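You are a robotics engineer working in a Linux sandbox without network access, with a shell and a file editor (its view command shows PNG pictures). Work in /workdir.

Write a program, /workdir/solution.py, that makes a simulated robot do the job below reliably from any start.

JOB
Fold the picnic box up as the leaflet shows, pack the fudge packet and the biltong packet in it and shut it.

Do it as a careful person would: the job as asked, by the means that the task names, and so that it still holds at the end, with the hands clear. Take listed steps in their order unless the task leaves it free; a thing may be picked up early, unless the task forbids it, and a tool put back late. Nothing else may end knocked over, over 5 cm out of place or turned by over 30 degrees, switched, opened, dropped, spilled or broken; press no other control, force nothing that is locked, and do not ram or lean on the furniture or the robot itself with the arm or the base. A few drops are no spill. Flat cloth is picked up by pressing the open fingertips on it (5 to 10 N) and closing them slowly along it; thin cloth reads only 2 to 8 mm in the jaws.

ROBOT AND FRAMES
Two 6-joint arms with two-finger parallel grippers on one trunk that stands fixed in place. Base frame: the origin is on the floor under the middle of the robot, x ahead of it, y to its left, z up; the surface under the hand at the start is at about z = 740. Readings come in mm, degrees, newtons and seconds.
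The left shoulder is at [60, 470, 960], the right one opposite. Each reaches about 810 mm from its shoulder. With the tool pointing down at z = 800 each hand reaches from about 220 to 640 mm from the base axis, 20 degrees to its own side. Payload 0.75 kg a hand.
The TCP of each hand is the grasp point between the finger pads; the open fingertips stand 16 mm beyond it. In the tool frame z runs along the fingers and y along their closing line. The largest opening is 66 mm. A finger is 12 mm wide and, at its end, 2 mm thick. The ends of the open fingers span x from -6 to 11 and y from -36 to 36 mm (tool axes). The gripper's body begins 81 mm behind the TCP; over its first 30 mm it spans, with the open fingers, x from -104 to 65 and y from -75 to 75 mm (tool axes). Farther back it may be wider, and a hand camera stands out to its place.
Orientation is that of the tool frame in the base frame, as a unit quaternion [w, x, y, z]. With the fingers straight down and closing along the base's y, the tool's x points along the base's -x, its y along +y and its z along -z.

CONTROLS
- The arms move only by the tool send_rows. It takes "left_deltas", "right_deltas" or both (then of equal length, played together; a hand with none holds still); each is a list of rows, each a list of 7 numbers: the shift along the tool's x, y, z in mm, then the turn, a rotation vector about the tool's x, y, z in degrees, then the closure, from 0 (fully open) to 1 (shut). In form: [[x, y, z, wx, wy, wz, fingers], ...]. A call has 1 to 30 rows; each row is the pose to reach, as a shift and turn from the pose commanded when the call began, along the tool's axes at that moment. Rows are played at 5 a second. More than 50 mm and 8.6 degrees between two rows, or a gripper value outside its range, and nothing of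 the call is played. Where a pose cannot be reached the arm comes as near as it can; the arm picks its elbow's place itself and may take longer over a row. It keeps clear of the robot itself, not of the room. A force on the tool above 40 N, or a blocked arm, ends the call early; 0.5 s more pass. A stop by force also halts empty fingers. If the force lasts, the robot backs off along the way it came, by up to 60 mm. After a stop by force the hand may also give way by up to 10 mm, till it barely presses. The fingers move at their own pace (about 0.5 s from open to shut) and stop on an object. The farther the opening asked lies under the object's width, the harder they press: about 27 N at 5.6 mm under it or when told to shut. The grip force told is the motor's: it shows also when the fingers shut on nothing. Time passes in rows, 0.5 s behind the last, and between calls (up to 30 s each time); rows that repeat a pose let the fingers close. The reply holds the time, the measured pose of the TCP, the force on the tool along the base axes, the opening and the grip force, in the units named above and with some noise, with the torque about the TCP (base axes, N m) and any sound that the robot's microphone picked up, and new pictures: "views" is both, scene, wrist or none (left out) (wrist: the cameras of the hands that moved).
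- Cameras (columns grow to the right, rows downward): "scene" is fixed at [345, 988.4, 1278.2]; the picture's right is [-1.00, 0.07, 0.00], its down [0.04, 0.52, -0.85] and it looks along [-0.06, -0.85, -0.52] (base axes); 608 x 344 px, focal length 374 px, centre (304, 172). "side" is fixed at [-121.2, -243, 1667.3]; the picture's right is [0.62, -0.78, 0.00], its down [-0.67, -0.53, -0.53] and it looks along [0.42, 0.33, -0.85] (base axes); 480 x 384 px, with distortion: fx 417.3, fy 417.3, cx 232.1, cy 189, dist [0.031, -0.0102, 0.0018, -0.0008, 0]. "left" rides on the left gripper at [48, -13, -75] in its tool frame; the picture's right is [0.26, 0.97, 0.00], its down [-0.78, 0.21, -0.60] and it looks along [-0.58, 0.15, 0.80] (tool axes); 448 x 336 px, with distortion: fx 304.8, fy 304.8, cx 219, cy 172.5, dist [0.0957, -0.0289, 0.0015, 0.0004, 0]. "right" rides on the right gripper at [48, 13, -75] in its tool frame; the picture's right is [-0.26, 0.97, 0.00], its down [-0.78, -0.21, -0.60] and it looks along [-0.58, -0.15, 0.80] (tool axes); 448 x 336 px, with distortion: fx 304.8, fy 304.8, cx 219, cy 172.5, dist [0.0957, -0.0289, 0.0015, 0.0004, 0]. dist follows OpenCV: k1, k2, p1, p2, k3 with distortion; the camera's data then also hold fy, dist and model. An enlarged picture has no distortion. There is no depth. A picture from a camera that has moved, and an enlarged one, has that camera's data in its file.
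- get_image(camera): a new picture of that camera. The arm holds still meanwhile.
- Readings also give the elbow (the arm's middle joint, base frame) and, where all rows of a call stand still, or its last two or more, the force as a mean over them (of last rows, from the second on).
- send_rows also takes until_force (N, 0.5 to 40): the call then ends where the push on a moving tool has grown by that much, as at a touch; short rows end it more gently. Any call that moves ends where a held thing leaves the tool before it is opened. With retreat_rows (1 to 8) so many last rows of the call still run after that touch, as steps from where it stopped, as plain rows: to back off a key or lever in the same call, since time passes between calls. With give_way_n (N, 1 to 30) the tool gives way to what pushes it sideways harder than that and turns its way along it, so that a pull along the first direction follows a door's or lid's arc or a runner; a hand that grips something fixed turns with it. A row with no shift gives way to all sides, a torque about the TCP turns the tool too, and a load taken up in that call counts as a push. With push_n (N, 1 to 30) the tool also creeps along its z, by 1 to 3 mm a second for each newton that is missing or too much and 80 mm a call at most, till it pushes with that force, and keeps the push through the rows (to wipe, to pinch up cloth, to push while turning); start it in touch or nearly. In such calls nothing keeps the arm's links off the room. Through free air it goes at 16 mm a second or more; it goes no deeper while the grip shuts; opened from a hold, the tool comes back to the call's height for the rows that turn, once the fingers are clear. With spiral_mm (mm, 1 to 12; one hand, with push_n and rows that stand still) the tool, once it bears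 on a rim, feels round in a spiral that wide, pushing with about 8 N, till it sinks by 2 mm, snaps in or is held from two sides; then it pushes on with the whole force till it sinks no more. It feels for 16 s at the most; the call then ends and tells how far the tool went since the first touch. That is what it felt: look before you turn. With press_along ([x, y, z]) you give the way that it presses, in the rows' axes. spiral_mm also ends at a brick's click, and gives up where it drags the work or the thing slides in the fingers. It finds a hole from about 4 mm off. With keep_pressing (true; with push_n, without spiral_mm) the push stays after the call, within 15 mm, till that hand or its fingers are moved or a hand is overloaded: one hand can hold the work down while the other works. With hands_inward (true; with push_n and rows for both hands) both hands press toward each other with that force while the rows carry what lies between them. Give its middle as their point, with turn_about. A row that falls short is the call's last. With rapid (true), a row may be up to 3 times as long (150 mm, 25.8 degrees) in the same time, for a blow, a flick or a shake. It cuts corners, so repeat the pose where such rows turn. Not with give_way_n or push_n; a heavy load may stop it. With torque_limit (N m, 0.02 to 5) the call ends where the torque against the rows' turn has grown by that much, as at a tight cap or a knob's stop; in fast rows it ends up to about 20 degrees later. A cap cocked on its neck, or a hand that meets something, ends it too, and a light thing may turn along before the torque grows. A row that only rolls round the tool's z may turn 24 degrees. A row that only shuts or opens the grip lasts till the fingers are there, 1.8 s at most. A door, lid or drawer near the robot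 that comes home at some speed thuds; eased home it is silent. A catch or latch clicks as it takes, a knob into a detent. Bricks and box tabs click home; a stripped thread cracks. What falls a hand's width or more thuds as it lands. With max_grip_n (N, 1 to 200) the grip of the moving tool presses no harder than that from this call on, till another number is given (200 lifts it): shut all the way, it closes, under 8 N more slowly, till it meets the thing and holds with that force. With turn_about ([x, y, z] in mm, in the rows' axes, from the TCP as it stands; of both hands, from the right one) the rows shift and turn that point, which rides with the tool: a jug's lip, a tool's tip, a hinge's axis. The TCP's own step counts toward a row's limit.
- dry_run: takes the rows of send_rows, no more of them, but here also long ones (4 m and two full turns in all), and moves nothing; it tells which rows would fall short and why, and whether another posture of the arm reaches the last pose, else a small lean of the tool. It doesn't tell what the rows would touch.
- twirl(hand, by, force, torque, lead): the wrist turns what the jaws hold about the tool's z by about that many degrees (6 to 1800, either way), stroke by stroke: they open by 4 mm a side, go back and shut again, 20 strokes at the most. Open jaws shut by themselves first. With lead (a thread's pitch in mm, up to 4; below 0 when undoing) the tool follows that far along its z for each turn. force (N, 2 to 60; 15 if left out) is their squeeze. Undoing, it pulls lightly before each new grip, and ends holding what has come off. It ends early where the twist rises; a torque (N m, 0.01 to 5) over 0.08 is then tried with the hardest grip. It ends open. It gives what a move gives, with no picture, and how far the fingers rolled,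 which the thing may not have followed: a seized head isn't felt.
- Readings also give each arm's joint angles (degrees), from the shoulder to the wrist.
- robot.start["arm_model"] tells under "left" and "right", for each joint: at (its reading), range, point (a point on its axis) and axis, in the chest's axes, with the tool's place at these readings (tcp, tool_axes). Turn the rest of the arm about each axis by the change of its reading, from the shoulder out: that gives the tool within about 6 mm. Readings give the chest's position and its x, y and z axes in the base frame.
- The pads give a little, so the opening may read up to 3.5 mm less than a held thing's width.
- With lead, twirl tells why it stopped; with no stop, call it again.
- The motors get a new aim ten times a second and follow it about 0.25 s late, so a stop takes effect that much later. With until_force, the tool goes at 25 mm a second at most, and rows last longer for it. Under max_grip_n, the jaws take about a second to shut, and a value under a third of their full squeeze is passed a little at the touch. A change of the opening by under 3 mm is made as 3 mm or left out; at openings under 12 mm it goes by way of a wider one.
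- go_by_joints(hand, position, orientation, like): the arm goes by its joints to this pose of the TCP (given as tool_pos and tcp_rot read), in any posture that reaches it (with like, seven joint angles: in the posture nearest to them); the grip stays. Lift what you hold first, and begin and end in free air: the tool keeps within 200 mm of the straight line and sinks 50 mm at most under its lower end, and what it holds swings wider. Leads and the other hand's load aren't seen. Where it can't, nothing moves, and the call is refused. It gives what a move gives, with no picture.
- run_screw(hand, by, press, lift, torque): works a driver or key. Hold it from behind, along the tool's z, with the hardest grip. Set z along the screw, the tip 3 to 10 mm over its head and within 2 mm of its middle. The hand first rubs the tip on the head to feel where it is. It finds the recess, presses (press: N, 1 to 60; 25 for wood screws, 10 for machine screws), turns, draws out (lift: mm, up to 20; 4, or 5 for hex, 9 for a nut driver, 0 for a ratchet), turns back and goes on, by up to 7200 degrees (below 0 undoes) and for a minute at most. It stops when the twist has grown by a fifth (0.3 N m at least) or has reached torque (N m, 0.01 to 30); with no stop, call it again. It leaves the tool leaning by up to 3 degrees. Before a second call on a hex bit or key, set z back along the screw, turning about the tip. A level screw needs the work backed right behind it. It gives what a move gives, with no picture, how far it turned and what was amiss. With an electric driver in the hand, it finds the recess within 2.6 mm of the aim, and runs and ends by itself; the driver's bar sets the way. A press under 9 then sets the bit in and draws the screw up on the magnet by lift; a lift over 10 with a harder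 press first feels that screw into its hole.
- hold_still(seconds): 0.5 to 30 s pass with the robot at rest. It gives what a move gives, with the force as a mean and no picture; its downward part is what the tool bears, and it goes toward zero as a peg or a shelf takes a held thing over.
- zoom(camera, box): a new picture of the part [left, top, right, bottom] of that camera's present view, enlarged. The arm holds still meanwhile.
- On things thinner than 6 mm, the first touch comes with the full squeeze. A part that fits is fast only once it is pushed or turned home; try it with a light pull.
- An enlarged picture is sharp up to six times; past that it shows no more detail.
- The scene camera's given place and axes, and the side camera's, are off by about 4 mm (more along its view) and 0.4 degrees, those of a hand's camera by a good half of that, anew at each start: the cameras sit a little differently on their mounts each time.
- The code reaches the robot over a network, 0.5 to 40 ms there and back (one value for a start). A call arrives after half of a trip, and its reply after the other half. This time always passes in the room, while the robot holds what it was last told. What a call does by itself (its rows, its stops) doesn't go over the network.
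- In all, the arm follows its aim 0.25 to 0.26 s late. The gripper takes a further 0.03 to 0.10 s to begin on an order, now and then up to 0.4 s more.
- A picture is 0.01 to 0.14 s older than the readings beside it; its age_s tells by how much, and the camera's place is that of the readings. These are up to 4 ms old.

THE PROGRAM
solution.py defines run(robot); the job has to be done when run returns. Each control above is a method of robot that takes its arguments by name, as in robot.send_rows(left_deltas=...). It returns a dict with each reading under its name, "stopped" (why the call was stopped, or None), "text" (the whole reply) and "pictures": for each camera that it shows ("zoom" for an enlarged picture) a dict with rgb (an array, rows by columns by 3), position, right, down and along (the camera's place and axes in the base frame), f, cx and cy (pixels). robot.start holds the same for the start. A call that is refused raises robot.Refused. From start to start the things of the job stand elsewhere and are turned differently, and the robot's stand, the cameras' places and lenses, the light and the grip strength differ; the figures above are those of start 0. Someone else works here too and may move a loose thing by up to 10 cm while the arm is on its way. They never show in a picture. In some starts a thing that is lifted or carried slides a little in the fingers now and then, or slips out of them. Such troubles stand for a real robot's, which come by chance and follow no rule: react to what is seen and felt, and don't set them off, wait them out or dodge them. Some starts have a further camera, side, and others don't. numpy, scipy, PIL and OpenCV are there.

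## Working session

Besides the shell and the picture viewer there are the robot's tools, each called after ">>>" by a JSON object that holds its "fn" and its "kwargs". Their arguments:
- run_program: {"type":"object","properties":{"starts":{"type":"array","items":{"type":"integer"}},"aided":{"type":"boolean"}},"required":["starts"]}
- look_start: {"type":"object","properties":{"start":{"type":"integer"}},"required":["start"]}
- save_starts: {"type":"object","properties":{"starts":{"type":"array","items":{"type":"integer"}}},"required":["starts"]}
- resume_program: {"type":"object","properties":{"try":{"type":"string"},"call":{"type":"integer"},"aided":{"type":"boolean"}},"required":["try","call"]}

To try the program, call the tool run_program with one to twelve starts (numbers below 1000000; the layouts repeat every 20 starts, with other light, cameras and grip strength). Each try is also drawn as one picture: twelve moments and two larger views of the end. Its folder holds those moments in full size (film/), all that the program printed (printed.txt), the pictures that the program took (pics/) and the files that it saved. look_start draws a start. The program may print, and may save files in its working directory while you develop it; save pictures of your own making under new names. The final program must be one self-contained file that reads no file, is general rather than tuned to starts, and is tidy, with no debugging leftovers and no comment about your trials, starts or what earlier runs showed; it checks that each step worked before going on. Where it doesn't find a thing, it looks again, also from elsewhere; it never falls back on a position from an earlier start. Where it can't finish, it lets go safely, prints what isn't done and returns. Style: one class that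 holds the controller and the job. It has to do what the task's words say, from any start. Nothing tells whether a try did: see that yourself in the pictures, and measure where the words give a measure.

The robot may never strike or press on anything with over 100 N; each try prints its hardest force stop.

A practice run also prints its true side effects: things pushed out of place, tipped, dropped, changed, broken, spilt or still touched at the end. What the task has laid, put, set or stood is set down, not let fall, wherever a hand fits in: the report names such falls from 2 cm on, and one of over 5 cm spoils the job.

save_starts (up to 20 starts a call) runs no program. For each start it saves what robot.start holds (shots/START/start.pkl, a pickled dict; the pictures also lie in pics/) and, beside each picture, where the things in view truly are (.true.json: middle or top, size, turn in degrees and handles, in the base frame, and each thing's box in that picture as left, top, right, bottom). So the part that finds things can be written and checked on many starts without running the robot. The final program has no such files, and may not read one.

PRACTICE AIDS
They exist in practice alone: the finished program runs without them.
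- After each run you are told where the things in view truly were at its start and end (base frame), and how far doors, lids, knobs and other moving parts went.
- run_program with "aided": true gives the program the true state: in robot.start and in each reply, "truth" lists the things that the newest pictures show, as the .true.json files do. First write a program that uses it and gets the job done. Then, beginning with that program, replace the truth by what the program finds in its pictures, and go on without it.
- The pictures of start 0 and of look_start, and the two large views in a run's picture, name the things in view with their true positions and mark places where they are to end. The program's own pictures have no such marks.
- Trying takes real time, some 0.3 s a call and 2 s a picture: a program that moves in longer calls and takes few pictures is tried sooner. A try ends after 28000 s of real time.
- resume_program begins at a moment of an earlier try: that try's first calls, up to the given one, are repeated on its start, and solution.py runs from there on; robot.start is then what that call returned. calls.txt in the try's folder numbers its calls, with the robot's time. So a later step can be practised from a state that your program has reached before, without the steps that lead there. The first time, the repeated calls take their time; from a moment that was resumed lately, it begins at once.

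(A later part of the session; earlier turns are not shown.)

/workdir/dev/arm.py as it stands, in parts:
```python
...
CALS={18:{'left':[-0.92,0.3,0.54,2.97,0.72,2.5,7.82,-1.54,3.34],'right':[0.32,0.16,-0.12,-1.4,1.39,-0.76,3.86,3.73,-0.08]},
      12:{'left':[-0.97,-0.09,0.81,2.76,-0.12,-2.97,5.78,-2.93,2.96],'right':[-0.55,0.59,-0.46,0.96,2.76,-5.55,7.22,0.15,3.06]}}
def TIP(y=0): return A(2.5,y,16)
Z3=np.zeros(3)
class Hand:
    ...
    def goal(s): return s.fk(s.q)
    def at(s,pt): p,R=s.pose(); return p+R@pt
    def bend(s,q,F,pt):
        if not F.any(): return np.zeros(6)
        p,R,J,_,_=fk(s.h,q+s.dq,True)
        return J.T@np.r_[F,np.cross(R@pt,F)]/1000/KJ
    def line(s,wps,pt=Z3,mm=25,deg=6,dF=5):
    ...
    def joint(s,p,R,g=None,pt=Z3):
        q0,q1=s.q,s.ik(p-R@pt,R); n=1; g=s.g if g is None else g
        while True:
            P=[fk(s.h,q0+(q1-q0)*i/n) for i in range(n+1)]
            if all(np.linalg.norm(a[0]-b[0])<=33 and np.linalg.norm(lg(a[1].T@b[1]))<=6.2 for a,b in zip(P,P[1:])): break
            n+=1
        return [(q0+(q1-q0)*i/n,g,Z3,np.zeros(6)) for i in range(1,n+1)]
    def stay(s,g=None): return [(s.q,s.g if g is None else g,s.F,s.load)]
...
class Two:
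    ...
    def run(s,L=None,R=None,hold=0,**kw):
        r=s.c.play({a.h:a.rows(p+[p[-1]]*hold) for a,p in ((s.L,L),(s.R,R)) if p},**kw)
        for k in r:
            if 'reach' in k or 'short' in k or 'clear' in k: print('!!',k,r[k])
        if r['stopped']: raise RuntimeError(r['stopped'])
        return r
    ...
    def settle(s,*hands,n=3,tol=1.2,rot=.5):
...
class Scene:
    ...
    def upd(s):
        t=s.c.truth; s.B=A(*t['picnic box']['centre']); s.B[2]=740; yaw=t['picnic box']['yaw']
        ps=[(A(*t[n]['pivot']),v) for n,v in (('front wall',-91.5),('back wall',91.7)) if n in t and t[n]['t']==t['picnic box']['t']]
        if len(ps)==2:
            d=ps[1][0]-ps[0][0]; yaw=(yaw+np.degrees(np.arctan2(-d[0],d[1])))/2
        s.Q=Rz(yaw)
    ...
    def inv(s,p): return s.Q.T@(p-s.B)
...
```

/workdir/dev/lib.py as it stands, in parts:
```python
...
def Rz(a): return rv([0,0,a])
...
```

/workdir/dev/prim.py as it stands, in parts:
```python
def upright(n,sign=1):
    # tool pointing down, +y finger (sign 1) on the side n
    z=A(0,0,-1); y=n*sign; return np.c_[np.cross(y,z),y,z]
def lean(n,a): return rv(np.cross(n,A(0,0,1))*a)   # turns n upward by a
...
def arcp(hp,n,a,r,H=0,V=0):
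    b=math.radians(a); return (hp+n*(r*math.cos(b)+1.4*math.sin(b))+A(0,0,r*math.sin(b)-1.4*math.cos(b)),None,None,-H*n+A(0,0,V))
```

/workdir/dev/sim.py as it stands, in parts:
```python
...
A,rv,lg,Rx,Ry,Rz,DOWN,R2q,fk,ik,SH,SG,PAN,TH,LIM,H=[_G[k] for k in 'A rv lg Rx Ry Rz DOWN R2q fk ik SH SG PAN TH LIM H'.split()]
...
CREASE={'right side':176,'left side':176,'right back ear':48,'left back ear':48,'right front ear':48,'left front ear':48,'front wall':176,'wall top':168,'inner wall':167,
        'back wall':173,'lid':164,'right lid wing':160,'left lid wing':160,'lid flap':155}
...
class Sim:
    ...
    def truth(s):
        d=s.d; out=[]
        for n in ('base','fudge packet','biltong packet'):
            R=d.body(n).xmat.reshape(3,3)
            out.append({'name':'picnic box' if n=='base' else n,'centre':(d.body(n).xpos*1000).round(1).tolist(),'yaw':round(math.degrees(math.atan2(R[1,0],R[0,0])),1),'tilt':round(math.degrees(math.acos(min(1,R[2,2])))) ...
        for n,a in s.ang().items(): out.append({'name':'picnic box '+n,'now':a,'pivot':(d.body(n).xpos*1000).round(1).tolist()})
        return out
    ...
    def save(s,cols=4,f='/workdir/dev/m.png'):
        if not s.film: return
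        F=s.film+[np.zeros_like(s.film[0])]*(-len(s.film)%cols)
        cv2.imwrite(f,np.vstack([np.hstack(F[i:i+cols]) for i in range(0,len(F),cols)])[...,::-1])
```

```bash
cd /workdir; cat dev/lib.py dev/kin.py dev/tail.py dev/cal.py dev/e4.py
```

```text
import numpy as np, pickle, math
from scipy.spatial.transform import Rotation as Rot
np.set_printoptions(precision=1,suppress=True,linewidth=200)
H=('left','right')
def q2R(q): return Rot.from_quat([q[1],q[2],q[3],q[0]]).as_matrix()
def R2q(R):
    q=Rot.from_matrix(R).as_quat(); return [float(q[3]),float(q[0]),float(q[1]),float(q[2])]
def rv(v): return Rot.from_rotvec(np.radians(np.asarray(v,float))).as_matrix()
def lg(R): return np.degrees(Rot.from_matrix(R).as_rotvec())
def Rx(a): return rv([a,0,0])
def Ry(a): return rv([0,a,0])
def Rz(a): return rv([0,0,a])
DOWN=np.diag([-1.,1,-1])
def A(*a): return np.array(a,float)
class Ctl:
    def __init__(s,robot):
        s.robot=robot; s.r=robot.start; s.log=[]; RS=globals().get('RESUME'); s.RS=RS; s.two=None
        if RS and 'left_tool_pos' not in s.r: s.r=RS['r']
        s.cams=RS['cams'] if RS else {n:dict(p,shape=p['rgb'].shape) for n,p in robot.start['pictures'].items()}
        s.cmd={h:s.meas(h) for h in H}
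        s.g={h:float(np.clip(1-s.r[h+'_finger_gap']/66,0,1)) for h in H}
        for h in H:
            if s.r[h+'_grasp_force']>5: s.g[h]=1.0
        s.truth={}; s.call0=0
        if RS:
            s.cmd={h:(np.array(p),np.array(R)) for h,(p,R) in RS['cmd'].items()}; s.truth=RS['truth']; s.g=RS['g'] or s.g; s.call0=RS['call']
        s.note(robot.start); s.log[0].update(call0=s.call0,cams=s.cams)
        if RS: s.log[0].update(s.r,cmd=dict(s.cmd),two=RS['two'],g=dict(s.g),truth=[dict(t,name=k) for k,t in s.truth.items()])
    def note(s,r):
        if 'left_tool_pos' in r: s.r=r
        for t in r.get('truth',[]) or []: s.truth[t['name'].replace('picnic box ','')]=dict(t,t=r.get('time'))
        s.log.append(dict(r,wall=__import__("time").time()))
        return r
    def save(s): pickle.dump(s.log,open('log.pkl','wb'))
    def meas(s,h): return np.array(s.r[h+'_tool_pos'],float),q2R(s.r[h+'_tcp_rot'])
    def force(s,h): return np.array(s.r[h+'_force'],float)
    def play(s,paths,**kw):
        n=max(len(p) for p in paths.values())
        paths={h:list(p)+[p[-1]]*(n-len(p)) for h,p in paths.items()}
        views=kw.pop('views',None)
        for k in range(0,n,30):
            args={}
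            for h,p in paths.items():
                p0,R0=s.cmd[h]
                args[h+'_deltas']=[[float(x) for x in (*(R0.T@(q-p0)),*lg(R0.T@R),g)] for q,R,g in p[k:k+30]]
            if views and k+30>=n: args['views']=views
            r=s.note(s.robot.send_rows(**args,**kw))
            for h,p in paths.items():
                q,R,g=p[k:k+30][-1]; s.cmd[h]=(q,R); s.g[h]=g
            s.log[-1].update(cmd=dict(s.cmd),hands=list(paths),g=dict(s.g),two=s.two.state() if s.two else None)
            if r['stopped']:
                print('STOPPED',r['stopped'])
                for h in paths: s.cmd[h]=s.meas(h)
                break
        return r
    def line(s,h,wps,mm=30,deg=6,hold=0):
        p0,R0=s.cmd[h]; g=s.g[h]; out=[]
        for w in wps:
            p,R,g1=(list(w)+[None,None])[:3]
            p=p0 if p is None else np.asarray(p,float); R=R0 if R is None else R
            g1=g if g1 is None else g1
            d=lg(R0.T@R)
            n=max(1,math.ceil(np.linalg.norm(p-p0)/mm),math.ceil(np.linalg.norm(d)/deg))
            out+=[(p0+(p-p0)*i/n,R0@rv(d*i/n),g1) for i in range(1,n+1)]
            p0,R0,g=p,R,g1
        return out+[out[-1]]*hold
    def go(s,h,p=None,R=None,g=None,mm=30,deg=6,hold=0,**kw):
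        return s.play({h:s.line(h,[(p,R,g)],mm,deg,hold)},**kw)
    def both(s,l,r,mm=30,deg=6,hold=0,**kw):
        return s.play({'left':s.line('left',[l],mm,deg,hold),'right':s.line('right',[r],mm,deg,hold)},**kw)
    def st(s,h,tag=''):
        p,R=s.meas(h); c,C=s.cmd[h]
        print(f"{tag} t={s.r['time']:.1f} {h} p={p} cmd-p={c-p} rot={lg(C@R.T)} F={s.force(h)} gap={s.r[h+'_finger_gap']} gf={s.r[h+'_grasp_force']}")
    def pic(s,cam):
        r=s.note(s.robot.get_image(camera=cam)); return r['pictures'][cam]
    def zoom(s,cam,box):
        r=s.note(s.robot.zoom(camera=cam,box=[float(b) for b in box])); return r['pictures']['zoom']
    def zoom_at(s,cam,P,width):
        c=s.cams[cam] if cam in('scene','side') else s.pic(cam)
        d=np.asarray(P,float)-c['position']; z=d@c['along']
        u=c['cx']+c['f']*(d@c['right'])/z; v=c['cy']+c['f']*(d@c['down'])/z
        hh,ww=(c['shape'] if 'shape' in c else c['rgb'].shape)[:2]; w=width/2*c['f']/z; h=w*hh/ww
        return s.zoom(cam,[max(0,u-w),max(0,v-h),min(ww,u+w),min(hh,v+h)])
    def angles(s):
        return {k:t['now'] for k,t in s.truth.items() if 'now' in t and t['t']==s.log[-1].get('time')}
SH={'left':A(60,470,960),'right':A(60,-470,960)}
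SG={'left':A(-1,1,1,-1,1,-1),'right':A(1,1,1,1,1,1)}
UP=A(60,0,300); FORE=300.; HAND=200.
def joints_of(r,h): return np.array(r[h+'_joint angles'],float)[[0,1,3,4,5,6]]*SG[h]
def fk(h,q,full=False):
    R1=Rz(q[0]); R2=R1@Ry(q[1]); e=SH[h]+R2@UP
    R3=R2@Ry(q[2]); w=e+R3@A(0,0,FORE)
    R4=R3@Rz(q[3]); R5=R4@Ry(q[4]); R6=R5@Rz(q[5])
    p=w+R6@A(0,0,HAND)
    if not full: return p,R6
    ax=[A(0,0,1),R1[:,1],R1[:,1],R3[:,2],R4[:,1],R5[:,2]]; pt=[SH[h],SH[h],e,w,w,w]
    J=np.array([np.r_[np.cross(a,p-o),a] for a,o in zip(ax,pt)]).T
    return p,R6,J,e,w
def ik(h,p,R):
    w=p-R[:,2]*HAND-SH[h]
    q0=math.degrees(math.atan2(w[1],w[0])); r=math.hypot(w[0],w[1]); d=math.hypot(r,w[2]); L=math.hypot(60,300)
    cb=(d*d-L*L-FORE*FORE)/(2*L*FORE)
    if abs(cb)>1: return None
    b=math.acos(cb); a=math.atan2(r,w[2])-math.atan2(FORE*math.sin(b),L+FORE*math.cos(b))
    off=math.atan2(60,300); q1=math.degrees(a-off); q2=math.degrees(b+off)
    M=(Rz(q0)@Ry(q1+q2)).T@R
    q4=math.degrees(math.acos(np.clip(M[2,2],-1,1)))
    q3=math.degrees(math.atan2(M[1,2],M[0,2])); q5=math.degrees(math.atan2(M[2,1],-M[2,0]))
    return A(q0,q1,q2,q3,q4,q5)
LIM=np.array([[-175,175],[-104,70],[2,178],[-175,175],[-105,126],[-175,175]],float)
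def qcmd(c,h): return ik(h,*c.cmd[h])
def jpath(c,h,qs,g=None,mm=35,deg=7):
    q0=qcmd(c,h); out=[]; g=c.g[h] if g is None else g
    for q1 in qs:
        n=1
        while True:
            P=[fk(h,q0+(q1-q0)*i/n) for i in range(n+1)]
            if all(np.linalg.norm(a[0]-b[0])<=mm and np.linalg.norm(lg(a[1].T@b[1]))<=deg for a,b in zip(P,P[1:])): break
            n+=1
        out+=[(p,R,g) for p,R in P[1:]]; q0=q1
    return out
def run(robot):
    import traceback, contextlib
    c=Ctl(robot)
    with open('out.txt','w') as f, contextlib.redirect_stdout(f):
        try: main(c,robot)
        except Exception: traceback.print_exc(file=f)
        finally: c.save()
for f in ('lib','kin','vis'): exec(open(f'dev/{f}.py').read())
from scipy.optimize import least_squares
import sys
np.set_printoptions(precision=2)
SIG=np.r_[1,1,1,3,3,3, 10,10,10, 2.5,2.5,2.5, .25,.25,.25]
for run in sys.argv[1:]:
    L=pickle.load(open(f'runs/{run}/log.pkl','rb'))
    tr={t['name']:t for t in L[0]['truth']}; B=A(*tr['picnic box']['centre']); B[2]=740
    d=A(*tr['picnic box lid']['centre'])-A(*tr['picnic box wall top']['centre']); Q=Rz(np.degrees(np.arctan2(-d[0],d[1])))
    for h in H:
        obs=[]
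        for r in L[1:]:
            if h not in r.get('pictures',{}): continue
            cam=r['pictures'][h]
            Rw,tw=camRt(cam); R0,t0=Q.T@Rw,Q.T@(tw-B)
            R,t,n,rms,M=fit_flat(cam,R0,t0)
            if n<25: continue
            p,Rt=A(*r[h+'_tool_pos']),q2R(r[h+'_tcp_rot']); q=ik(h,p,Rt)
            obs.append((cam,q,Rt.T@Rw,Rt.T@(tw-p),M))
        def res(z,sel):
            out=[]
            for cam,q,Rm,tm,(P,n,tgt) in sel:
                p,R=fk(h,q+z[:6]); p=p+z[6:9]
                Rc=Q.T@R@Rm@rv(z[12:15]); tc=Q.T@(p+R@(tm+z[9:12])-B)
                out.append(((project(cam,(P-tc)@Rc)-tgt)*n).sum(1)*.4)
            return np.concatenate(out+[z/SIG])
        z=least_squares(res,np.zeros(15),args=(obs,),loss='soft_l1').x
        print(run,h,z.round(2).tolist(),np.sqrt(np.mean(res(z,obs)[:-15]**2))/.4, 'mount sd',np.std([o[3] for o in obs],0))
        p0=A(*L[0][h+'_tool_pos']); q=ik(h,p0,q2R(L[0][h+'_tcp_rot'])); print('   err at start pose',fk(h,q+z[:6])[0]+z[6:9]-p0)
        for k in range(3):
            z2=least_squares(res,np.zeros(15),args=(obs[k::3],),loss='soft_l1').x
            print('   subset',[ (fk(h,q+z2[:6])[0]+z2[6:9]-fk(h,q+z[:6])[0]-z[6:9]) for q in (ik(h,A(340,50,760),Rx(-30 if h=='left' else 30)@Rz(a)@DOWN) for a in (0,90))])
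def main(c,robot):
    b=c.truth['picnic box']; B=A(*b['centre']); B[2]=740
    q={'left':ik('left',A(340,200,840),Rx(-25)@DOWN),'right':ik('right',A(340,0,840),Rx(35)@DOWN)}
    c.play({h:jpath(c,h,[q[h]]) for h in H})
    st=A(1,-1,1,1,1,1)
    for d in list(np.arange(.25,2.1,.25))+list(np.arange(1.75,-2.1,-.25))+[0,2,4,0,-3,0]:
        c.play({h:jpath(c,h,[q[h]+d*st]) for h in H}); c.log[-1]['tag']='hys'
    for k in range(4):
        c.note(robot.hold_still(seconds=2)); c.log[-1].update(tag='hys',cmd=dict(c.cmd))
    rng=np.random.default_rng(1)
    c.play({'right':jpath(c,'right',[ik('right',A(330,-300,1000),DOWN)])})
    for h,sg in (('left',1),('right',-1)):
        if h=='right': c.play({'left':jpath(c,'left',[ik('left',A(330,400,1000),DOWN)])})
        for yaw in (-90,0,90):
          k=0
          while k<7:
            p=A(rng.uniform(280,380),B[1]+rng.uniform(-100,200) if h=='left' else B[1]+rng.uniform(-170,0),rng.uniform(860,960))
            R=Rx(-sg*rng.uniform(0,40))@Ry(rng.uniform(0,30))@Rz(yaw+rng.uniform(-20,20))@DOWN
            qq=ik(h,p,R)
            if qq is None or (np.abs(qq[[3,5]])>160).any() or qq[4]<15 or qq[2]<25 or qq[1]>65: continue
            cp=p+R@A(48,0,-75); al=R@A(-.58,-.15*-sg,.8); hit=cp+al*(740-cp[2])/al[2]-B
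            if abs(hit[0])>110 or not -190<hit[1]<300: continue
            k+=1
            P=jpath(c,h,[qq],g=0); c.play({h:P+[P[-1]]*2},views='wrist')
    c.save()
```

```bash
cd /workdir; cat dev/sim.py; ls start0 start0/pics shots/12 shots/12/pics; cat shots/12/pics/000_scene.true.json | head -c 3500
```

```text
# local replica of robot + box, for design only
import mujoco, numpy as np, math, cv2, json, os
_G={}
for _f in ('lib','kin','vis'): exec(open(f'/workdir/dev/{_f}.py').read(),_G)
A,rv,lg,Rx,Ry,Rz,DOWN,R2q,fk,ik,SH,SG,PAN,TH,LIM,H=[_G[k] for k in 'A rv lg Rx Ry Rz DOWN R2q fk ik SH SG PAN TH LIM H'.split()]
KP=A(60,265,227,60,45,10.4); FR=A(.3,.68,.3,.1,.2,.3)*math.pi/180*KP; DAMP=A(7,24,20,6.8,6.3,1.2); ARM=A(.1,.395,.383,.14,.02,.05)
CREASE={'right side':176,'left side':176,'right back ear':48,'left back ear':48,'right front ear':48,'left front ear':48,'front wall':176,'wall top':168,'inner wall':167,
        'back wall':173,'lid':164,'right lid wing':160,'left lid wing':160,'lid flap':155}
def s3(v,k=1e-3): return ' '.join(f'{x*k:.6g}' for x in np.ravel(v))
def layout(start):
    T={}
    for c in ('scene','side','left','right'):
        f=f'/workdir/shots/{start}/pics/000_{c}.true.json'
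        if os.path.exists(f):
            d=json.load(open(f))
            for t in (d if isinstance(d,list) else d['things']): T[t['name']]=t
    return T
class Refused(Exception): pass
class Sim:
    Refused=Refused
    def __init__(s,start=12,box=None,k=.003,share=.54,mu_f=1.,mu_t=.35,mu_c=.5,ang=None,err=None,seed=0,pk=.08,dt=.002,rest=None,bonus=.15):
        T=layout(start); s.rng=np.random.default_rng(seed); s.share=share; s.bonus=bonus; s.err=err or {h:np.zeros(9) for h in H}
        b=T['picnic box']; bx,by,yaw=box or (*b['centre'][:2],b['yaw'])
        lx=next((t['centre'][0] for n,t in T.items() if 'leaflet' in n),674); s.lx=lx
        meshes=[]; act=[]; eq=[]; W=[]
        def finger(sg):
            P=[(x,y*sg,z) for z,x0,x1,y1 in ((16,-2.5,7.5,2),(6,-5.5,10.5,4),(-39,-18,23,18),(-75,-20,25,28)) for x in (x0,x1) for y in (0,y1)]
            return P
        for sg in (1,-1): meshes.append(f'<mesh name="f{sg}" vertex="{s3(finger(sg))}"/>')
        for h in H:
            ax=('0 0 1','0 1 0','0 1 0','0 0 1','0 1 0','0 0 1'); pos=(SH[h]+s.err[h][6:9],(0,0,0),(60,0,300),(0,0,200),(0,0,100),(0,0,70))
            x=''; c=2 if h=='left' else 4; col=f'contype="{c}" conaffinity="{7-c}" rgba=".25 .25 .3 1"'
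            geo=('',f'<geom name="{h} upper" type="capsule" fromto="0 0 0 0 0 .3" size=".035" {col}/>',f'<geom name="{h} fore" type="capsule" fromto="0 0 0 0 0 .2" size=".032" {col}/>',
                 f'<geom name="{h} fore2" type="box" pos="0 0 .06" size=".022 .04 .055" {col}/>',f'<geom name="{h} wrist" type="box" pos="0 0 .03" size=".03 .035 .04" {col}/>','')
            for i in range(6):
                x+=f'<body name="{h}{i}" pos="{s3(pos[i])}" gravcomp="1"><inertial pos="0 0 .05" mass="{(.8,.8,.35,.35,.15,.5)[i]}" diaginertia=".002 .002 .001"/><joint name="{h}{i}" axis="{ax[i]}" damping="{DAMP[i]}" armature="{ARM[i]}" frictionloss="{FR[i]}" solreffriction=".005 1" solimpfriction=".99 .999 .001"/>'+geo[i]
                act.append(f'<position joint="{h}{i}" kp="{KP[i]}"/>')
            x+=f'<body name="{h}" pos="0 0 .13" gravcomp="1"><geom name="{h} rail" type="box" pos="{s3((2.5,0,-96))}" size="{s3((25,75,15))}" mass=".01" {col}/><geom name="{h} mount" type="box" pos="{s3((-62,0,-128))}" size="{s3((42,24,24))}" mass=".01" {col}/><geom name="{h} cam" type="box" pos="{s3((52,-13 if h=="left" else 13,-84))}" size="{s3((13,10,13))}" mass=".01" {col}/>'
            for sg in (1,-1):
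                x+=f'<body name="{h}f{sg}" gravcomp="1"><joint name="{h}f{sg}" type="slide" axis="0 {sg} 0" armature=".25" damping="40"/><geom name="{h} finger{sg}" type="mesh" mesh="f{sg}" mass=".05" priority="2" friction="{mu_f} .005 .0001" {col.replace(".25 .25 .3",".35 .35 .5" if sg>0 else ".5 .3 .3")}/></body>'
            act.append(f'<position joint="{h}f1" kp="19200" forcerange="-54 54"/>'); eq.append(f'<joint joint1="{h}f1" joint2="{h}f-1" solref=".004 1" solimp=".99 .999 .001"/>')
            W.append(x+'</body>'*7)
        def panel(n,o0):
            par,p,a,poly=PAN[n]; o=A(*p,0); poly=np.array(poly,float)
            if n=='inner wall': poly=poly[[0,9,10,11]]
            V=[(u-o[0],v-o[1],z) for u,v in poly for z in (-TH/2,TH/2)]; meshes.append(f'<mesh name="{n}" vertex="{s3(V)}"/>')
            col='.8 .6 .35' if n in('base','lid','wall top') else '.85 .5 .3' if 'ear' in n or 'wing' in n else '.75 .65 .3' if 'side' in n or 'flap' in n or 'inner' in n else '.7 .55 .4'
            g=f'<geom name="{n}" type="mesh" mesh="{n}" density="180" friction="{mu_c} .005 .0001" rgba="{col} 1"/>'
            kids=''.join(panel(m,o) for m in PAN if PAN[m][0]==n)
            if par is None: return f'<body name="base" pos="{s3((bx,by,741.4))}" quat="{s3(R2q(Rz(yaw)),1)}"><freejoint name="base"/>{g}{kids}</body>'
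            kk=k*CREASE[n]/176*180/math.pi
            return f'<body name="{n}" pos="{s3(o-o0)}"><joint name="{n}" axis="{a[0]} {a[1]} 0" stiffness="{kk}" damping="{kk*.03}" armature="2e-5" frictionloss="{kk*.01}" range="-3 3.002" solreflimit=".005 1"/>{g}{kids}</body>'
        W.append(panel('base',A(0,0,0)))
        for n,col in (('fudge packet','.9 .8 .1'),('biltong packet','.7 .1 .1')):
            t=T.get(n) or {'centre':[300 if 'fudge' in n else 420,-300,751],'yaw':0,'size':[110,45,22] if 'fudge' in n else [120,50,22]}
            W.append(f'<body name="{n}" pos="{s3(t["centre"])}" quat="{s3(R2q(Rz(t["yaw"])),1)}"><freejoint name="{n}"/><geom name="{n}" type="box" size="{s3(t["size"],5e-4)}" mass="{pk}" friction=".5 .005 .0001" rgba="{col} 1"/></body>')
        meshes.append('<mesh name="l1" vertex="%s"/><mesh name="l2" vertex="%s"/>'%(s3([(x,y,z) for x,z in((-96,0),(96,0),(-5,265)) for y in(-210,210)]),s3([(x,y,z) for x,z in((-96,0),(96,0),(5,265),(-96,3)) for y in(-210,210)])))
        xml=f'''<mujoco><compiler angle="radian"/><option timestep="{dt}" integrator="implicitfast" cone="elliptic" impratio="10"><flag multiccd="enable"/></option>
<default><geom solref=".005 1" solimp=".97 .995 .001" condim="3" contype="1" conaffinity="7"/></default><asset>{"".join(meshes)}</asset><worldbody>
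<geom name="table" type="plane" pos=".5 0 .74" size=".4 .8 .02" priority="1" friction="{mu_t} .005 .0001" rgba=".4 .6 .45 1"/>
<geom name="shelf" type="box" pos="0 0 .8115" size=".158 .6 .0215" rgba=".15 .15 .15 1" group="3"/>
<geom name="leaflet1" type="mesh" mesh="l1" pos="{s3((lx,330,740))}" rgba=".9 .9 .85 1" group="3"/><geom name="leaflet2" type="mesh" mesh="l2" pos="{s3((lx,-126,740))}" rgba=".9 .9 .85 1" group="3"/>
{"".join(W)}</worldbody><equality>{"".join(eq)}{"".join(f'<joint name="lock{i}" joint1="{n}" polycoef="1.5708 0 0 0 0" active="false"/>' for i,n in enumerate(("front wall","wall top","inner wall")))}</equality><actuator>{"".join(act)}</actuator></mujoco>'''
        s.m=m=mujoco.MjModel.from_xml_string(xml); s.d=d=mujoco.MjData(m)
        s.qa={h:[m.joint(f'{h}{i}').qposadr[0] for i in range(6)] for h in H}; s.fa={h:[m.joint(f'{h}f{g}').qposadr[0] for g in (1,-1)] for h in H}
        s.names=list(CREASE); s.ca=np.array([m.joint(n).qposadr[0] for n in s.names]); s.acc=np.zeros(14); s.cmd={}; s.gcmd={h:0. for h in H}; s.gnow=dict(s.gcmd); s.maxgrip={h:27. for h in H}
        for i,h in enumerate(H):
            s.cmd[h]=(A(455,334,1013) if h=='left' else A(338,-99,974),DOWN); q=np.radians(ik(h,*s.cmd[h])); d.qpos[s.qa[h]]=q+np.radians(s.err[h][:6]); d.ctrl[7*i:7*i+6]=d.qpos[s.qa[h]]; d.qpos[s.fa[h]]=.033; d.ctrl[7*i+6]=.033
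        for n,a in (ang or {}).items():
            j=s.names.index(n); d.qpos[s.ca[j]]=m.qpos_spring[s.ca[j]]=math.radians(a); s.acc[j]=abs(a)
        for n,a in (rest or {}).items():
            j=s.names.index(n); m.qpos_spring[s.ca[j]]=math.radians(a); s.acc[j]=abs(a)
        s.locked=False; s.hits={}; s.film=[]; s.amax=np.zeros(14); s.peak=0; s.calls=0; s.cams={}; s.watch=None
        s.advance(.3); s.start=s.reply(); s.start['pictures']={}
    def qread(s,h): return np.degrees(s.d.qpos[s.qa[h]])-s.err[h][:6]
    def wrench(s,h):
        i=H.index(h); J=fk(h,s.qread(h),True)[2].copy(); J[:3]/=1000
        return -np.linalg.lstsq(J.T,s.d.actuator_force[7*i:7*i+6]-DAMP*s.d.qvel[[s.m.joint(f'{h}{j}').dofadr[0] for j in range(6)]],rcond=1e-4)[0]
    def advance(s,T):
        m,d=s.m,s.d
        for _ in range(round(T/.02)):
            for i,h in enumerate(H):
                s.gnow[h]+=np.clip(s.gcmd[h]-s.gnow[h],-.04,.04); d.ctrl[7*i+6]=.033*(1-s.gnow[h])-(.0028 if s.gnow[h]>.999 else 0)*0
                m.actuator_forcerange[7*i+6]=(-2*s.maxgrip[h],54)
            mujoco.mj_step(m,d,round(.02/m.opt.timestep))
            a=np.degrees(d.qpos[s.ca]); r=np.degrees(m.qpos_spring[s.ca]); b=np.abs(a); t=np.sign(a)*(np.maximum(0,b-9.5)*s.share+np.maximum(0,b-140)*s.bonus)
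            r=np.where((a>0)&(t>np.maximum(r,0)),t,np.where((a<0)&(t<np.minimum(r,0)),t,r)); r=np.where(r>0,np.minimum(r,np.maximum(a+31,0)),r)
            m.qpos_spring[s.ca]=np.radians(r); s.amax=np.maximum(s.amax,a)
            if not s.locked and abs(a[6]+a[7]+a[8]-270)<2.5 and abs(a[6]-90)<3 and abs(a[7]-90)<20: s.locked=True; d.eq_active[2:5]=1
            if round(d.time/.02)%5==0: s.contacts()
    def contacts(s):
        m,d=s.m,s.d; f=np.zeros(6); tot={}
        for i in range(d.ncon):
            a,b=sorted(m.geom(g).name for g in d.contact.geom[i])
            mujoco.mj_contactForce(m,d,i,f); tot[a,b]=tot.get((a,b),0)+f[0]
        for k,v in tot.items():
            if v>.05: s.hits[k]=max(s.hits.get(k,0),round(v,1))
        s.now=tot
    def ang(s): return dict(zip(s.names,np.degrees(s.d.qpos[s.ca]).round(1).tolist()))
    def rests(s): return dict(zip(s.names,np.degrees(s.m.qpos_spring[s.ca]).round(1).tolist()))
    def truth(s):
        d=s.d; out=[]
        for n in ('base','fudge packet','biltong packet'):
            R=d.body(n).xmat.reshape(3,3)
            out.append({'name':'picnic box' if n=='base' else n,'centre':(d.body(n).xpos*1000).round(1).tolist(),'yaw':round(math.degrees(math.atan2(R[1,0],R[0,0])),1),'tilt':round(math.degrees(math.acos(min(1,R[2,2])))),'R':R.copy()})
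        for n,a in s.ang().items(): out.append({'name':'picnic box '+n,'now':a,'pivot':(d.body(n).xpos*1000).round(1).tolist()})
        return out
    def reply(s,stopped=None):
        r={'time':round(s.d.time,2),'stopped':stopped,'text':'','pictures':{},'truth':s.truth()}; s.calls+=1
        for i,h in enumerate(H):
            q=s.qread(h); p,R=fk(h,q); w=s.wrench(h)
            r.update({h+'_tool_pos':p.round(1).tolist(),h+'_tcp_rot':R2q(R),h+'_force':w[:3].round(1).tolist(),h+'_ft_torque':w[3:].round(2).tolist(),
                      h+'_finger_gap':round(max(0,s.d.qpos[s.fa[h]].sum()*1000),1),h+'_grasp_force':round(max(0,-s.d.actuator_force[7*i+6]/2),1)})
        return r
    def hold_still(s,seconds): s.advance(seconds); return s.reply()
    def get_image(s,camera): s.calls+=1; return {'pictures':{camera:None},'truth':s.truth(),'time':round(s.d.time,2)}
    def zoom(s,camera,box): return s.get_image('zoom')
    def send_rows(s,left_deltas=None,right_deltas=None,views=None,max_grip_n=None):
        rows={h:np.array(r,float) for h,r in zip(H,(left_deltas,right_deltas)) if r is not None}; n=len(next(iter(rows.values()))); P={}
        if n>30: raise Refused('rows')
        for h,r in rows.items():
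            if max_grip_n: s.maxgrip[h]=min(27,max_grip_n)
            p0,R0=s.cmd[h]; P[h]=[(p0,R0,s.gcmd[h])]+[(p0+R0@x[:3],R0@rv(x[3:6]),x[6]) for x in r]
            for a,b in zip(P[h],P[h][1:]):
                if np.linalg.norm(a[0]-b[0])>50 or np.linalg.norm(lg(a[1].T@b[1]))>8.6 or not 0<=b[2]<=1: raise Refused(f'row too long {h} {b[0]-a[0]} {lg(a[1].T@b[1])}')
        stop=None
        for k in range(n):
            for f in (.5,1):
                for h in P:
                    a,b=P[h][k],P[h][k+1]; s.cmd[h]=(a[0]+(b[0]-a[0])*f,a[1]@rv(lg(a[1].T@b[1])*f)); s.gcmd[h]=b[2]; q=ik(h,*s.cmd[h]); i=H.index(h)
                    if q is None: raise Refused('unreachable')
                    old=np.degrees(s.d.ctrl[7*i:7*i+6])-s.err[h][:6]
                    alt=q*A(1,1,1,1,-1,1)+A(0,0,0,180,0,180); q,alt=[(x+180)%360-180 for x in (q,alt)]
                    if np.abs(alt-old).sum()<np.abs(q-old).sum(): q=alt
                    if np.abs(q-old).max()>40 or (q<LIM[:,0]-1).any() or (q>LIM[:,1]+1).any(): raise Refused(f'joint jump/limit {h} {q} {old}')
                    s.d.ctrl[7*i:7*i+6]=np.radians(q+s.err[h][:6])
                s.advance(.1)
                F=max(np.linalg.norm(s.wrench(h)[:3]) for h in H); s.peak=max(s.peak,F)
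                if F>52: stop=f'force {F:.0f}'; break
            if s.watch: s.watch()
            if stop: break
        if stop:
            for h in P: s.cmd[h]=fk(h,s.qread(h)); i=H.index(h); s.d.ctrl[7*i:7*i+6]=s.d.qpos[s.qa[h]]
        s.advance(.5); return s.reply(stop)
    def render(s,at,az=200,el=30,width=400,size=(400,300),allg=False,tag=''):
        w,h=size; D=1.2; al=-(Rz(az)@A(math.cos(math.radians(el)),0,math.sin(math.radians(el)))); ri=np.cross(al,A(0,0,1)); ri/=np.linalg.norm(ri); dn=np.cross(al,ri)
        f=w*D/(width/1000); X,Y=np.meshgrid((np.arange(w)-w/2)/f,(np.arange(h)-h/2)/f); V=(al+X[...,None]*ri+Y[...,None]*dn).reshape(-1,3); V/=np.linalg.norm(V,axis=1)[:,None]
        gid=np.zeros(w*h,np.int32); dist=np.zeros(w*h); N=np.zeros(w*h*3)
        mujoco.mj_multiRay(s.m,s.d,np.asarray(at)/1000-al*D,V.ravel(),np.array([1,1,1,allg,0,0],np.uint8),1,-1,gid,dist,N,w*h,10)
        N=N.reshape(-1,3); L=A(.3,.5,.8); img=s.m.geom_rgba[gid,:3]*(.62+.25*(N@L)+.25*np.abs(N@al))[:,None]; img[gid<0]=1
        img=(img.reshape(h,w,3).clip(0,1)*255).astype(np.uint8); g=gid.reshape(h,w); img[1:,1:][(g[1:,1:]!=g[:-1,1:])|(g[1:,1:]!=g[1:,:-1])]//=2
        cv2.putText(img,tag,(3,14),0,.45,(0,0,160),1,cv2.LINE_AA); return img
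    def snap(s,tag='',at=None,**kw): s.film.append(s.render(s.d.body('base').xpos*1000+A(0,0,50) if at is None else at,tag=tag,**kw))
    def save(s,cols=4,f='/workdir/dev/m.png'):
        if not s.film: return
        F=s.film+[np.zeros_like(s.film[0])]*(-len(s.film)%cols)
        cv2.imwrite(f,np.vstack([np.hstack(F[i:i+cols]) for i in range(0,len(F),cols)])[...,::-1])
shots/12:
pics
start.pkl

shots/12/pics:
000_left.json
000_left.png
000_left.true.json
000_right.json
000_right.png
000_right.true.json
000_scene.json
000_scene.png
000_scene.true.json
000_side.json
000_side.png
000_side.true.json

start0:
pics

start0/pics:
000_left.json
000_left.png
000_right.json
000_right.png
000_scene.json
000_scene.png
000_side.json
000_side.png
{"time_s": 0.0, "things": [{"name": "picnic box", "centre": [375.0, 124.0, 741.0], "size": [173.0, 183.0, 3.0], "yaw": 8.0, "tilt": 0, "foot_top_z": [740.0, 743.0], "box": [286, 167, 374, 211]}, {"name": "fudge packet", "centre": [304.0, -193.0, 751.0], "size": [110.0, 45.0, 22.0], "yaw": -94.0, "tilt": 0, "foot_top_z": [740.0, 762.0], "box": [377, 132, 403, 153]}, {"name": "picnic box inside", "top": [375.0, 126.0, 743.0], "size": [146.0, 146.0], "yaw": 8.0}, {"name": "biltong packet", "centre": [424.0, -258.0, 751.0], "size": [120.0, 50.0, 22.0], "yaw": 177.0, "tilt": 0, "foot_top_z": [740.0, 762.0], "box": [337, 122, 378, 138]}, {"name": "picnic box left side", "centre": [263.0, 109.0, 741.0], "moves": "turns", "axis": [-0.14, 0.99, 0.0], "pivot": [290.0, 113.0, 741.0], "now": 0.0, "shut_open": [90.0, 0.0], "box": [365, 175, 395, 214]}, {"name": "picnic box front wall", "centre": [391.0, 7.0, 741.0], "moves": "turns", "axis": [-0.99, -0.14, 0.0], "pivot": [388.0, 34.0, 741.0], "now": -0.0, "shut_open": [90.0, 0.0], "box": [307, 159, 376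, 174]}, {"name": "picnic box left front ear", "centre": [279.0, -7.0, 741.0], "handles": [[293.0, -28.0, 741.0]], "moves": "turns", "axis": [-0.99, -0.14, 0.0], "pivot": [275.0, 22.0, 741.0], "now": -0.0, "shut_open": [90.0, 0.0], "box": [375, 165, 395, 177]}, {"name": "picnic box wall top", "centre": [395.0, -22.0, 741.0], "moves": "turns", "axis": [-0.99, -0.14, 0.0], "pivot": [395.0, -19.0, 741.0], "now": -0.0, "shut_open": [90.0, 0.0], "box": [313, 158, 375, 165]}, {"name": "picnic box inner wall", "centre": [399.0, -52.0, 741.0], "handles": [[402.0, -69.0, 741.0]], "moves": "turns", "axis": [-0.99, -0.14, 0.0], "pivot": [396.0, -26.0, 741.0], "now": -0.0, "shut_open": [90.0, 0.0], "box": [314, 151, 376, 164]}, {"name": "picnic box right side", "centre": [487.0, 140.0, 741.0], "moves": "turns", "axis": [0.14, -0.99, 0.0], "pivot": [461.0, 136.0, 741.0], "now": 0.0, "shut_open": [90.0, 0.0], "box": [264, 166, 306, 201]}, {"name": "picnic box back wall", "centre": [359.0, 242.0, 741.0], "moves": "turns", "axis": [0.99, 0.14, 0.0], "pivot": [363.0, 215.0, 741.0], "now": -0.0, "shut_open": [90.0, 0.0], "box": [279, 201, 364, 225]}, {"name": "picnic box right front ear", "centre": [503.0, 23.0, 741.0], "handles": [[502.0, 0.0, 741.0]], "moves": "turns", "axis": [-0.99, -0.14, 0.0], "pivot": [500.0, 53.0, 741.0], "now": -0.0, "shut_open": [90.0, 0.0], "box": [288, 157, 310, 168]}, {"name": "picnic box left back ear", "centre": [247.0, 225.0, 741.0], "handles": [[255.0, 249.0, 741.0]], "moves": "turns", "axis": [0.99, 0.14, 0.0], "pivot": [251.0, 196.0, 741.0], "now": 0.0, "shut_open": [90.0, 0.0], "box": [363, 210, 389, 229]}, {"name": "picnic box right back ear", "centre": [471.0, 256.0, 741.0], "handles": [[464.0, 278.0, 741.0]], "moves": "turns", "axis": [0.99, 0.14, 0.0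], "pivot": [476.0, 227.0, 741.0], "now": 0.0, "shut_open": [90.0, 0.0], "box": [259, 198, 285, 215]}, {"name": "picnic box lid", "centre": [344.0, 354.0, 741.0], "moves": "turns", "axis": [0.99, 0.14, 0.0], "pivot": [356.0, 268.0, 741.0], "now": 0.0, "shut_open": [90.0, 0.0], "box": [250, 213, 359, 280]}, {"name": "soap mould leaflet", "centre": [676.0, -126.0, 873.0], "size": [420.0, 193.0, 265.0], "yaw": 90.0, "tilt": 0, "foot_top_z": [740.0, 1005.0], "box": [224, 40, 320, 167]}]}
```

View /workdir/start0/pics/000_scene.png

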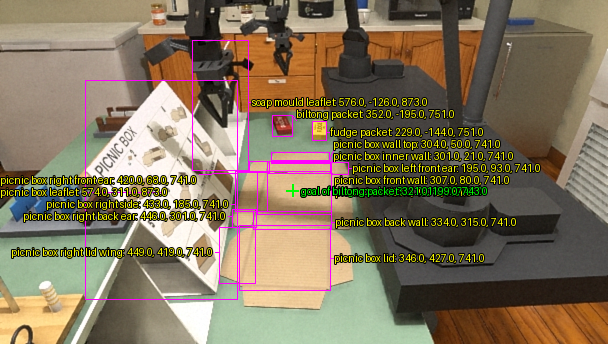

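```bash
cd /workdir; python3 - <<'E'
import re
s=open('dev/sim.py').read()
s=s.replace("        s.now=tot\n","""        s.now=tot
        if not hasattr(s,'pairs'):
            nm=[m.geom(i).name for i in range(m.ngeom)]; Lg=[i for i,n in enumerate(nm) if n.startswith('left ') and n not in CREASE]; Rg=[i for i,n in enumerate(nm) if n.startswith('right ') and n not in CREASE]
            fx=[i for i,n in enumerate(nm) if n in('shelf','leaflet1','leaflet2')]; card=[i for i,n in enumerate(nm) if n in CREASE or n in('base','table')]
            s.pairs=np.array([(a,b) for a in Lg for b in Rg]+[(a,b) for a in Lg+Rg for b in fx]+[(a,b) for a in Lg+Rg for b in card if 'finger' not in nm[a]]); s.near={}; s.nm=nm; s.tag=''
        a,b=s.pairs.T; rb=np.where(m.geom_rbound>0,m.geom_rbound,9)
        for a,b in s.pairs[np.linalg.norm(d.geom_xpos[a]-d.geom_xpos[b],axis=1)<rb[a]+rb[b]+.012]:
            x=mujoco.mj_geomDistance(m,d,a,b,.012,None)*1000; k=s.nm[a]+'|'+s.nm[b]
            if x<11.9 and x!=0 and x<s.near.get(k,(99,))[0]: s.near[k]=(round(x),s.calls)
""")
open('dev/sim.py','w').write(s)
s=open('dev/loc').read()
s=s.replace("; rb.save()","; print('near',getattr(rb,'near',0)); rb.save()")
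open('dev/loc','w').write(s)
E
cat > dev/st1.py <<'E'
def sd(a): return math.sin(math.radians(a))
def cd(a): return math.cos(math.radians(a))
class X:
    def __init__(s,c,cal):
        s.c=c; s.T=Two(c,cal); s.L,s.R=s.T.L,s.T.R; s.S=Scene(c,s.T)
    def W(s,*p): return s.S.W(*p)
    def look(s,tag,at=(0,0,40),w=400,cam='scene'): s.S.look(tag,cam,at,w); s.S.upd()
    def ang(s,n): return s.c.truth[n]['now']
    def go(s,a,wps,pt=Z3,mm=25,deg=6,dF=5,**kw): return s.T.go(a,a.line(wps,pt,mm,deg,dF),**kw)
    def hop(s,a,p,R,g,pt,z=830):
        p0,R0=a.goal(); p0=p0+R0@pt
        if p0[2]<z-3: s.go(a,[(A(p0[0],p0[1],z),None,None,Z3)],pt,dF=99)
        s.T.go(a,a.joint(A(p[0],p[1],max(z,p[2])),R,g,pt))
        if p[2]<z: s.go(a,[(p,)],pt,20)
    def hold(s,a,u,v,R,N=25,z=830):
        t=TIP(); s.hop(a,s.W(u,v,14),s.S.Q@R,1,t,z); s.go(a,[(s.W(u,v,2.8),),(None,None,None,(0,0,-N))],t,5)
    def free(s,a,z=830):
        t=TIP(); s.go(a,[(None,None,None,Z3)],t,dF=10); p,R=a.goal(); p=p+R@t; s.go(a,[(A(p[0],p[1],z),)],t)
    def park(s,a):
        k=1 if a.h=='left' else -1; s.free(a); s.T.go(a,a.joint(A(330,k*290+60,900),Rx(-k*10)@DOWN,None))
    def track(s,a,pts,R,side):
        # pts: (point, gap, force) for the finger on that side of the hand
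        out=[]
        for p,g,F in pts:
            t=TIP(side*g/2); q=a.ik(p-R@t,R); F=A(*F); out.append((q,1-g/66,F,a.bend(q,F,t)))
        return out
    def raise_(s,a,name,hp,n,Ln,sign,rest,G=50,roll=5,H=6,first=24,need=4):
        # leaves the finger engaged with the panel at about 60 degrees
        o=TIP(sign*G/2); R=lean(n,-roll)@upright(n,sign); tab=A(0,0,-1.4)
        s.hop(a,hp+n*(Ln+8)+A(0,0,8),R,1-G/66,o)
        for k in range(6):
            r=rest(); e=Ln*cd(r)+1.4*sd(r); h=min(Ln*sd(r),8); z=Ln*sd(r)-h
            s.go(a,[(hp+n*(Ln+8)+A(0,0,z+3),),(hp+n*(Ln+6)+tab+A(0,0,z),None,None,(0,0,-3 if z==0 else 0))],o,4)
            s.go(a,[(hp+n*e+tab+A(0,0,z),),(None,None,None,-H*n+A(0,0,-1))],o,3,dF=2)
            def edge(b): p=arcp(hp,n,b,Ln,H); p[0][2]-=h; return p
            top=first if r<need else 60
            s.go(a,[edge(b) for b in np.linspace(r+2,top,int((top-r)/5)+1)],o)
            off=(a.at(o)-a.goal()[0]-a.goal()[1]@o)@n; gf=s.c.r[a.h+'_grasp_force']; print(f'   {name} try {k} from {r} to {top}: off {off:.1f} gf {gf}')
            if top==60: return o,R
            s.go(a,[(None,None,None,Z3),(hp+n*(Ln+8)+A(0,0,Ln*sd(top)),)],o,8,dF=3); s.look('lift',s.S.inv(hp),260)
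        raise RuntimeError('no lift')
    def side(s,k):
        name='right side' if k>0 else 'left side'; L,R=s.L,s.R; Q=s.S.Q
        s.hold(R,-62*k,0,Rx(35)@DOWN); hp=s.W(86.5*k,30,1.4); n=Q@A(k,0,0)
        o,Rh=s.raise_(L,name,hp,n,53.2,-k,lambda:s.ang(name),G=58,roll=4)
        s.T.go(L,s.track(L,[(p[0],g,p[3]) for g,x in ((50,(72,45,5)),(42,(85,42,4)),(34,(100,40,4)),(26,(115,40,4,-2)),(22,(124,40,4,-3)),(22,(133,40,4,-4))) for p in [arcp(hp,n,*x)]],Rh,-k)); s.look('over',(60*k,0,40),300)
        s.T.go(L,s.track(L,[(hp+n*u+A(0,0,z),g,Z3) for u,z,g in ((-15,36,30),(0,40,40),(15,40,50),(30,40,58),(35,60,58),(35,85,58))],Rh,-k)); s.free(R); s.look(name)
    def ear(s,a,ku,kv,sign,flat=True):
        name=f"{'right' if ku>0 else 'left'} {'back' if kv>0 else 'front'} ear"; Q=s.S.Q; b=s.ang('right side' if ku>0 else 'left side')
        R=upright(Q@A(ku,0,0),sign); P=lambda u,v,z:s.W(u*ku,v*kv,z); i=lambda g:TIP(-sign*g/2)
        wall=86.5+50*cd(b)
        s.hop(a,P(wall+16,126,26),R,1,i(0))
        s.go(a,[(P(88,128,26),),(P(64,116,26),)],i(0),10); s.look('half',(70*ku,90*kv,30),260)
        s.T.go(a,s.track(a,[(P(u,v,26),g,Z3) for u,v,g in ((58,110,22),(53,100,44),(50,90,66),(48,78,66),(48,66,66),(50,54,66))],R,-sign)); s.look('round',(70*ku,90*kv,30),260)
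        s.T.go(a,[(a.ik(P(86,54,26)-R@i(0),R),g,Z3,np.zeros(6)) for g in (.2,.4,.6,.8,1,1,1)]); s.look('flat',(70*ku,90*kv,30),260); print('   gap',s.c.r[a.h+'_finger_gap'],s.c.r[a.h+'_grasp_force'])
        s.T.go(a,a.stay(.5)+a.stay(.2)); s.go(a,[(P(86,54,90),)],i(0),16); s.look(name)
E
cat dev/e16.py; dev/loc "12" dev/prim.py dev/st1.py dev/e16.py
```

```text
def main(c,robot):
    x=X(c,CALS[12]); L,R=x.L,x.R
    x.side(1); x.side(-1)
    x.hold(R,0,-30,Rx(32)@DOWN,18)
    x.ear(L,1,1,-1); x.ear(L,-1,1,1)
    x.free(R); x.park(R); x.hold(L,0,30,Rx(-25)@DOWN,18)
    x.ear(R,1,-1,1); x.ear(R,-1,-1,-1)
   right side try 0 from 0.1 to 24: off -1.2 gf 2.5
[10] lift t=17.2 {'right side': 7.9, 'left side': 1.1} [374.7, 124.1, 741.3] 8.0 0
   right side try 1 from 7.9 to 60: off -6.2 gf 1.3
[15] over t=25.4 {'right side': 133.9, 'left side': 1.1, 'right back ear': -3.2, 'right front ear': -3.0} [374.3, 124.0, 741.3] 7.9 0
[19] right side t=29.5 {'right side': 67.0} [374.3, 124.0, 741.4] 7.9 0
4.5s real, 29s sim, peak 31 {}
near {}Traceback (most recent call last):
  File "<string>", line 13, in hop
  File "<string>", line 38, in joint
  File "<string>", line 15, in ik
ValueError: right unreachable [439.4 123.8 843.1]
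```

```bash
cd /workdir; cat >> dev/st1.py <<'E'
    def drag(s,x,y,yaw,grips,N=12):
        t=TIP(); T=s.T; hands=[a for a,*_ in grips]; z=A(0,0,-N)
        for a,u,v,R in grips: s.hop(a,s.W(u,v,14),R,1,t)
        T.settle(*hands); T.run(**{a.h[0].upper():a.line([(s.W(u,v,2.8),),(None,None,None,z)],t,5) for a,u,v,R in grips})
        loc=[s.S.inv(a.at(t)) for a in hands]; B1,Q1=A(x,y,740),Rz(yaw); mu=.3
        for it in range(5):
            now=[a.at(t) for a in hands]; end=[B1+Q1@p for p in loc]; err=max(np.linalg.norm((a-b)[:2]) for a,b in zip(now,end)); print('   drag',it,err,now)
            if err<3.5: break
            d0=now[0]-now[1]; d1=end[0]-end[1]; turn=math.degrees(math.atan2(d0[0]*d1[1]-d0[1]*d1[0],d0[:2]@d1[:2])); n=math.ceil(err/12)+1; P={}
            for a,p in zip(hands,now):
                m0,m1=sum(now)/2,sum(end)/2; way=[m0+(m1-m0)*f+Rz(turn*f)@(p-m0) for f in np.linspace(0,1,n+1)]; R=a.goal()[1]; P[a.h[0].upper()]=[]
                for p0,p1 in zip(way,way[1:]):
                    d=(p1-p0)*A(1,1,0); p1=A(p1[0],p1[1],742.8); P[a.h[0].upper()]+=s.track(a,[(p1,0,z+d/np.linalg.norm(d)*min(1,np.linalg.norm(d)*n/err*1.5)*mu*N)],R,1)
            T.run(**P); mu+=.08
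        T.run(**{a.h[0].upper():s.track(a,[(A(*a.at(t)[:2],h),0,F) for h,F in ((742.8,z),(742.8,z/2),(744,Z3),(755,Z3),(785,Z3),(815,Z3))],a.goal()[1],1) for a in hands}); s.look('dragged',(0,50,0),700)
E
cat > dev/e16.py <<'E'
def main(c,robot):
    x=X(c,CALS[12]); L,R=x.L,x.R
    x.drag(364,85,3,[(L,0,120,Rx(-15)@DOWN),(R,0,-125,Rx(25)@DOWN)])
    x.side(1); x.side(-1)
    x.hold(R,0,-30,Rx(32)@DOWN,18)
    x.ear(L,1,1,-1); x.ear(L,-1,1,1)
    x.free(R); x.park(R); x.hold(L,0,30,Rx(-25)@DOWN,18)
    x.ear(R,1,-1,1); x.ear(R,-1,-1,-1)
E
dev/loc "12" dev/prim.py dev/st1.py dev/e16.py
```

```text
   drag 0 45.67115012091118 [array([357.4, 243.2, 743.1]), array([392.8,  -0.2, 743.3])]
   drag 1 1.547183724595073 [array([357.2, 206.8, 743.1]), array([371.4, -40.4, 743.2])]
[9] dragged t=12.3 {} [364.7, 86.6, 741.4] 3.3 0
   right side try 0 from 0.1 to 24: off -1.2 gf 2.4
[21] lift t=30.0 {'right side': 8.0, 'left side': 1.2} [364.4, 86.7, 741.3] 3.2 0
   right side try 1 from 8.0 to 60: off -6.4 gf 1.3
[26] over t=38.2 {'right side': 134.0, 'left side': 1.2, 'right back ear': -3.2, 'right front ear': -3.0} [364.0, 86.6, 741.3] 3.2 0
[30] right side t=42.3 {'right side': 67.1} [364.0, 86.7, 741.4] 3.2 0
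   left side try 0 from 0.1 to 24: off -1.6 gf 2.8
[40] lift t=56.4 {'right side': 67.1, 'left side': 7.9} [364.5, 86.7, 741.3] 3.2 0
   left side try 1 from 7.9 to 60: off -10.2 gf 1.2
[45] over t=64.6 {'right side': 67.1, 'left side': 133.8, 'left back ear': -3.0, 'left front ear': -2.8} [365.1, 86.7, 741.3] 3.3 0
[49] left side t=68.7 {'right side': 67.1, 'left side': 66.9} [365.2, 86.7, 741.4] 3.3 0
[56] half t=78.3 {'right side': 80.3, 'left side': 66.9, 'right back ear': 69.8} [365.2, 86.5, 741.3] 3.4 0
[58] round t=80.0 {'right side': 68.6, 'left side': 66.9, 'right back ear': 132.3} [365.2, 86.4, 741.3] 3.4 0
[60] flat t=81.9 {'right side': 89.3, 'left side': 66.9, 'right back ear': 175.7} [365.3, 86.4, 741.3] 3.3 0
   gap 5.2 25.0
[63] right back ear t=84.3 {'right side': 67.2, 'left side': 66.9, 'right back ear': 95.0} [365.3, 86.2, 741.3] 3.4 0
[67] half t=89.6 {'right side': 67.2, 'left side': 87.8, 'right back ear': 95.1, 'left back ear': 66.9} [365.3, 86.0, 741.3] 3.4 0
[69] round t=91.3 {'right side': 67.2, 'left side': 68.3, 'right back ear': 95.1, 'left back ear': 131.2} [365.3, 85.6, 741.3] 3.4 0
[71] flat t=93.2 {'right side': 67.2, 'left side': 89.6, 'right back ear': 95.1, 'left back ear': 175.7} [365.2, 85.6, 741.3] 3.4 0
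   gap 5.2 25.0
[74] left back ear t=95.6 {'right side': 67.2, 'left side': 67.0, 'right back ear': 95.1, 'left back ear': 95.1} [365.2, 85.4, 741.3] 3.5 0
18.8s real, 109s sim, peak 32 {'left rail|right rail': 39.7}
near {'left rail|right rail': (0, 32), 'left cam|right mount': (4, 32), 'left finger1|right rail': (1, 32), 'right rail|right front ear': (11, 38), 'left finger-1|right rail': (0, 34), 'left rail|shelf': (3, 36)}Traceback (most recent call last):
  File "<string>", line 13, in hop
  File "<string>", line 38, in joint
  File "<string>", line 15, in ik
ValueError: right unreachable [494.7 -35.4 846. ]
```

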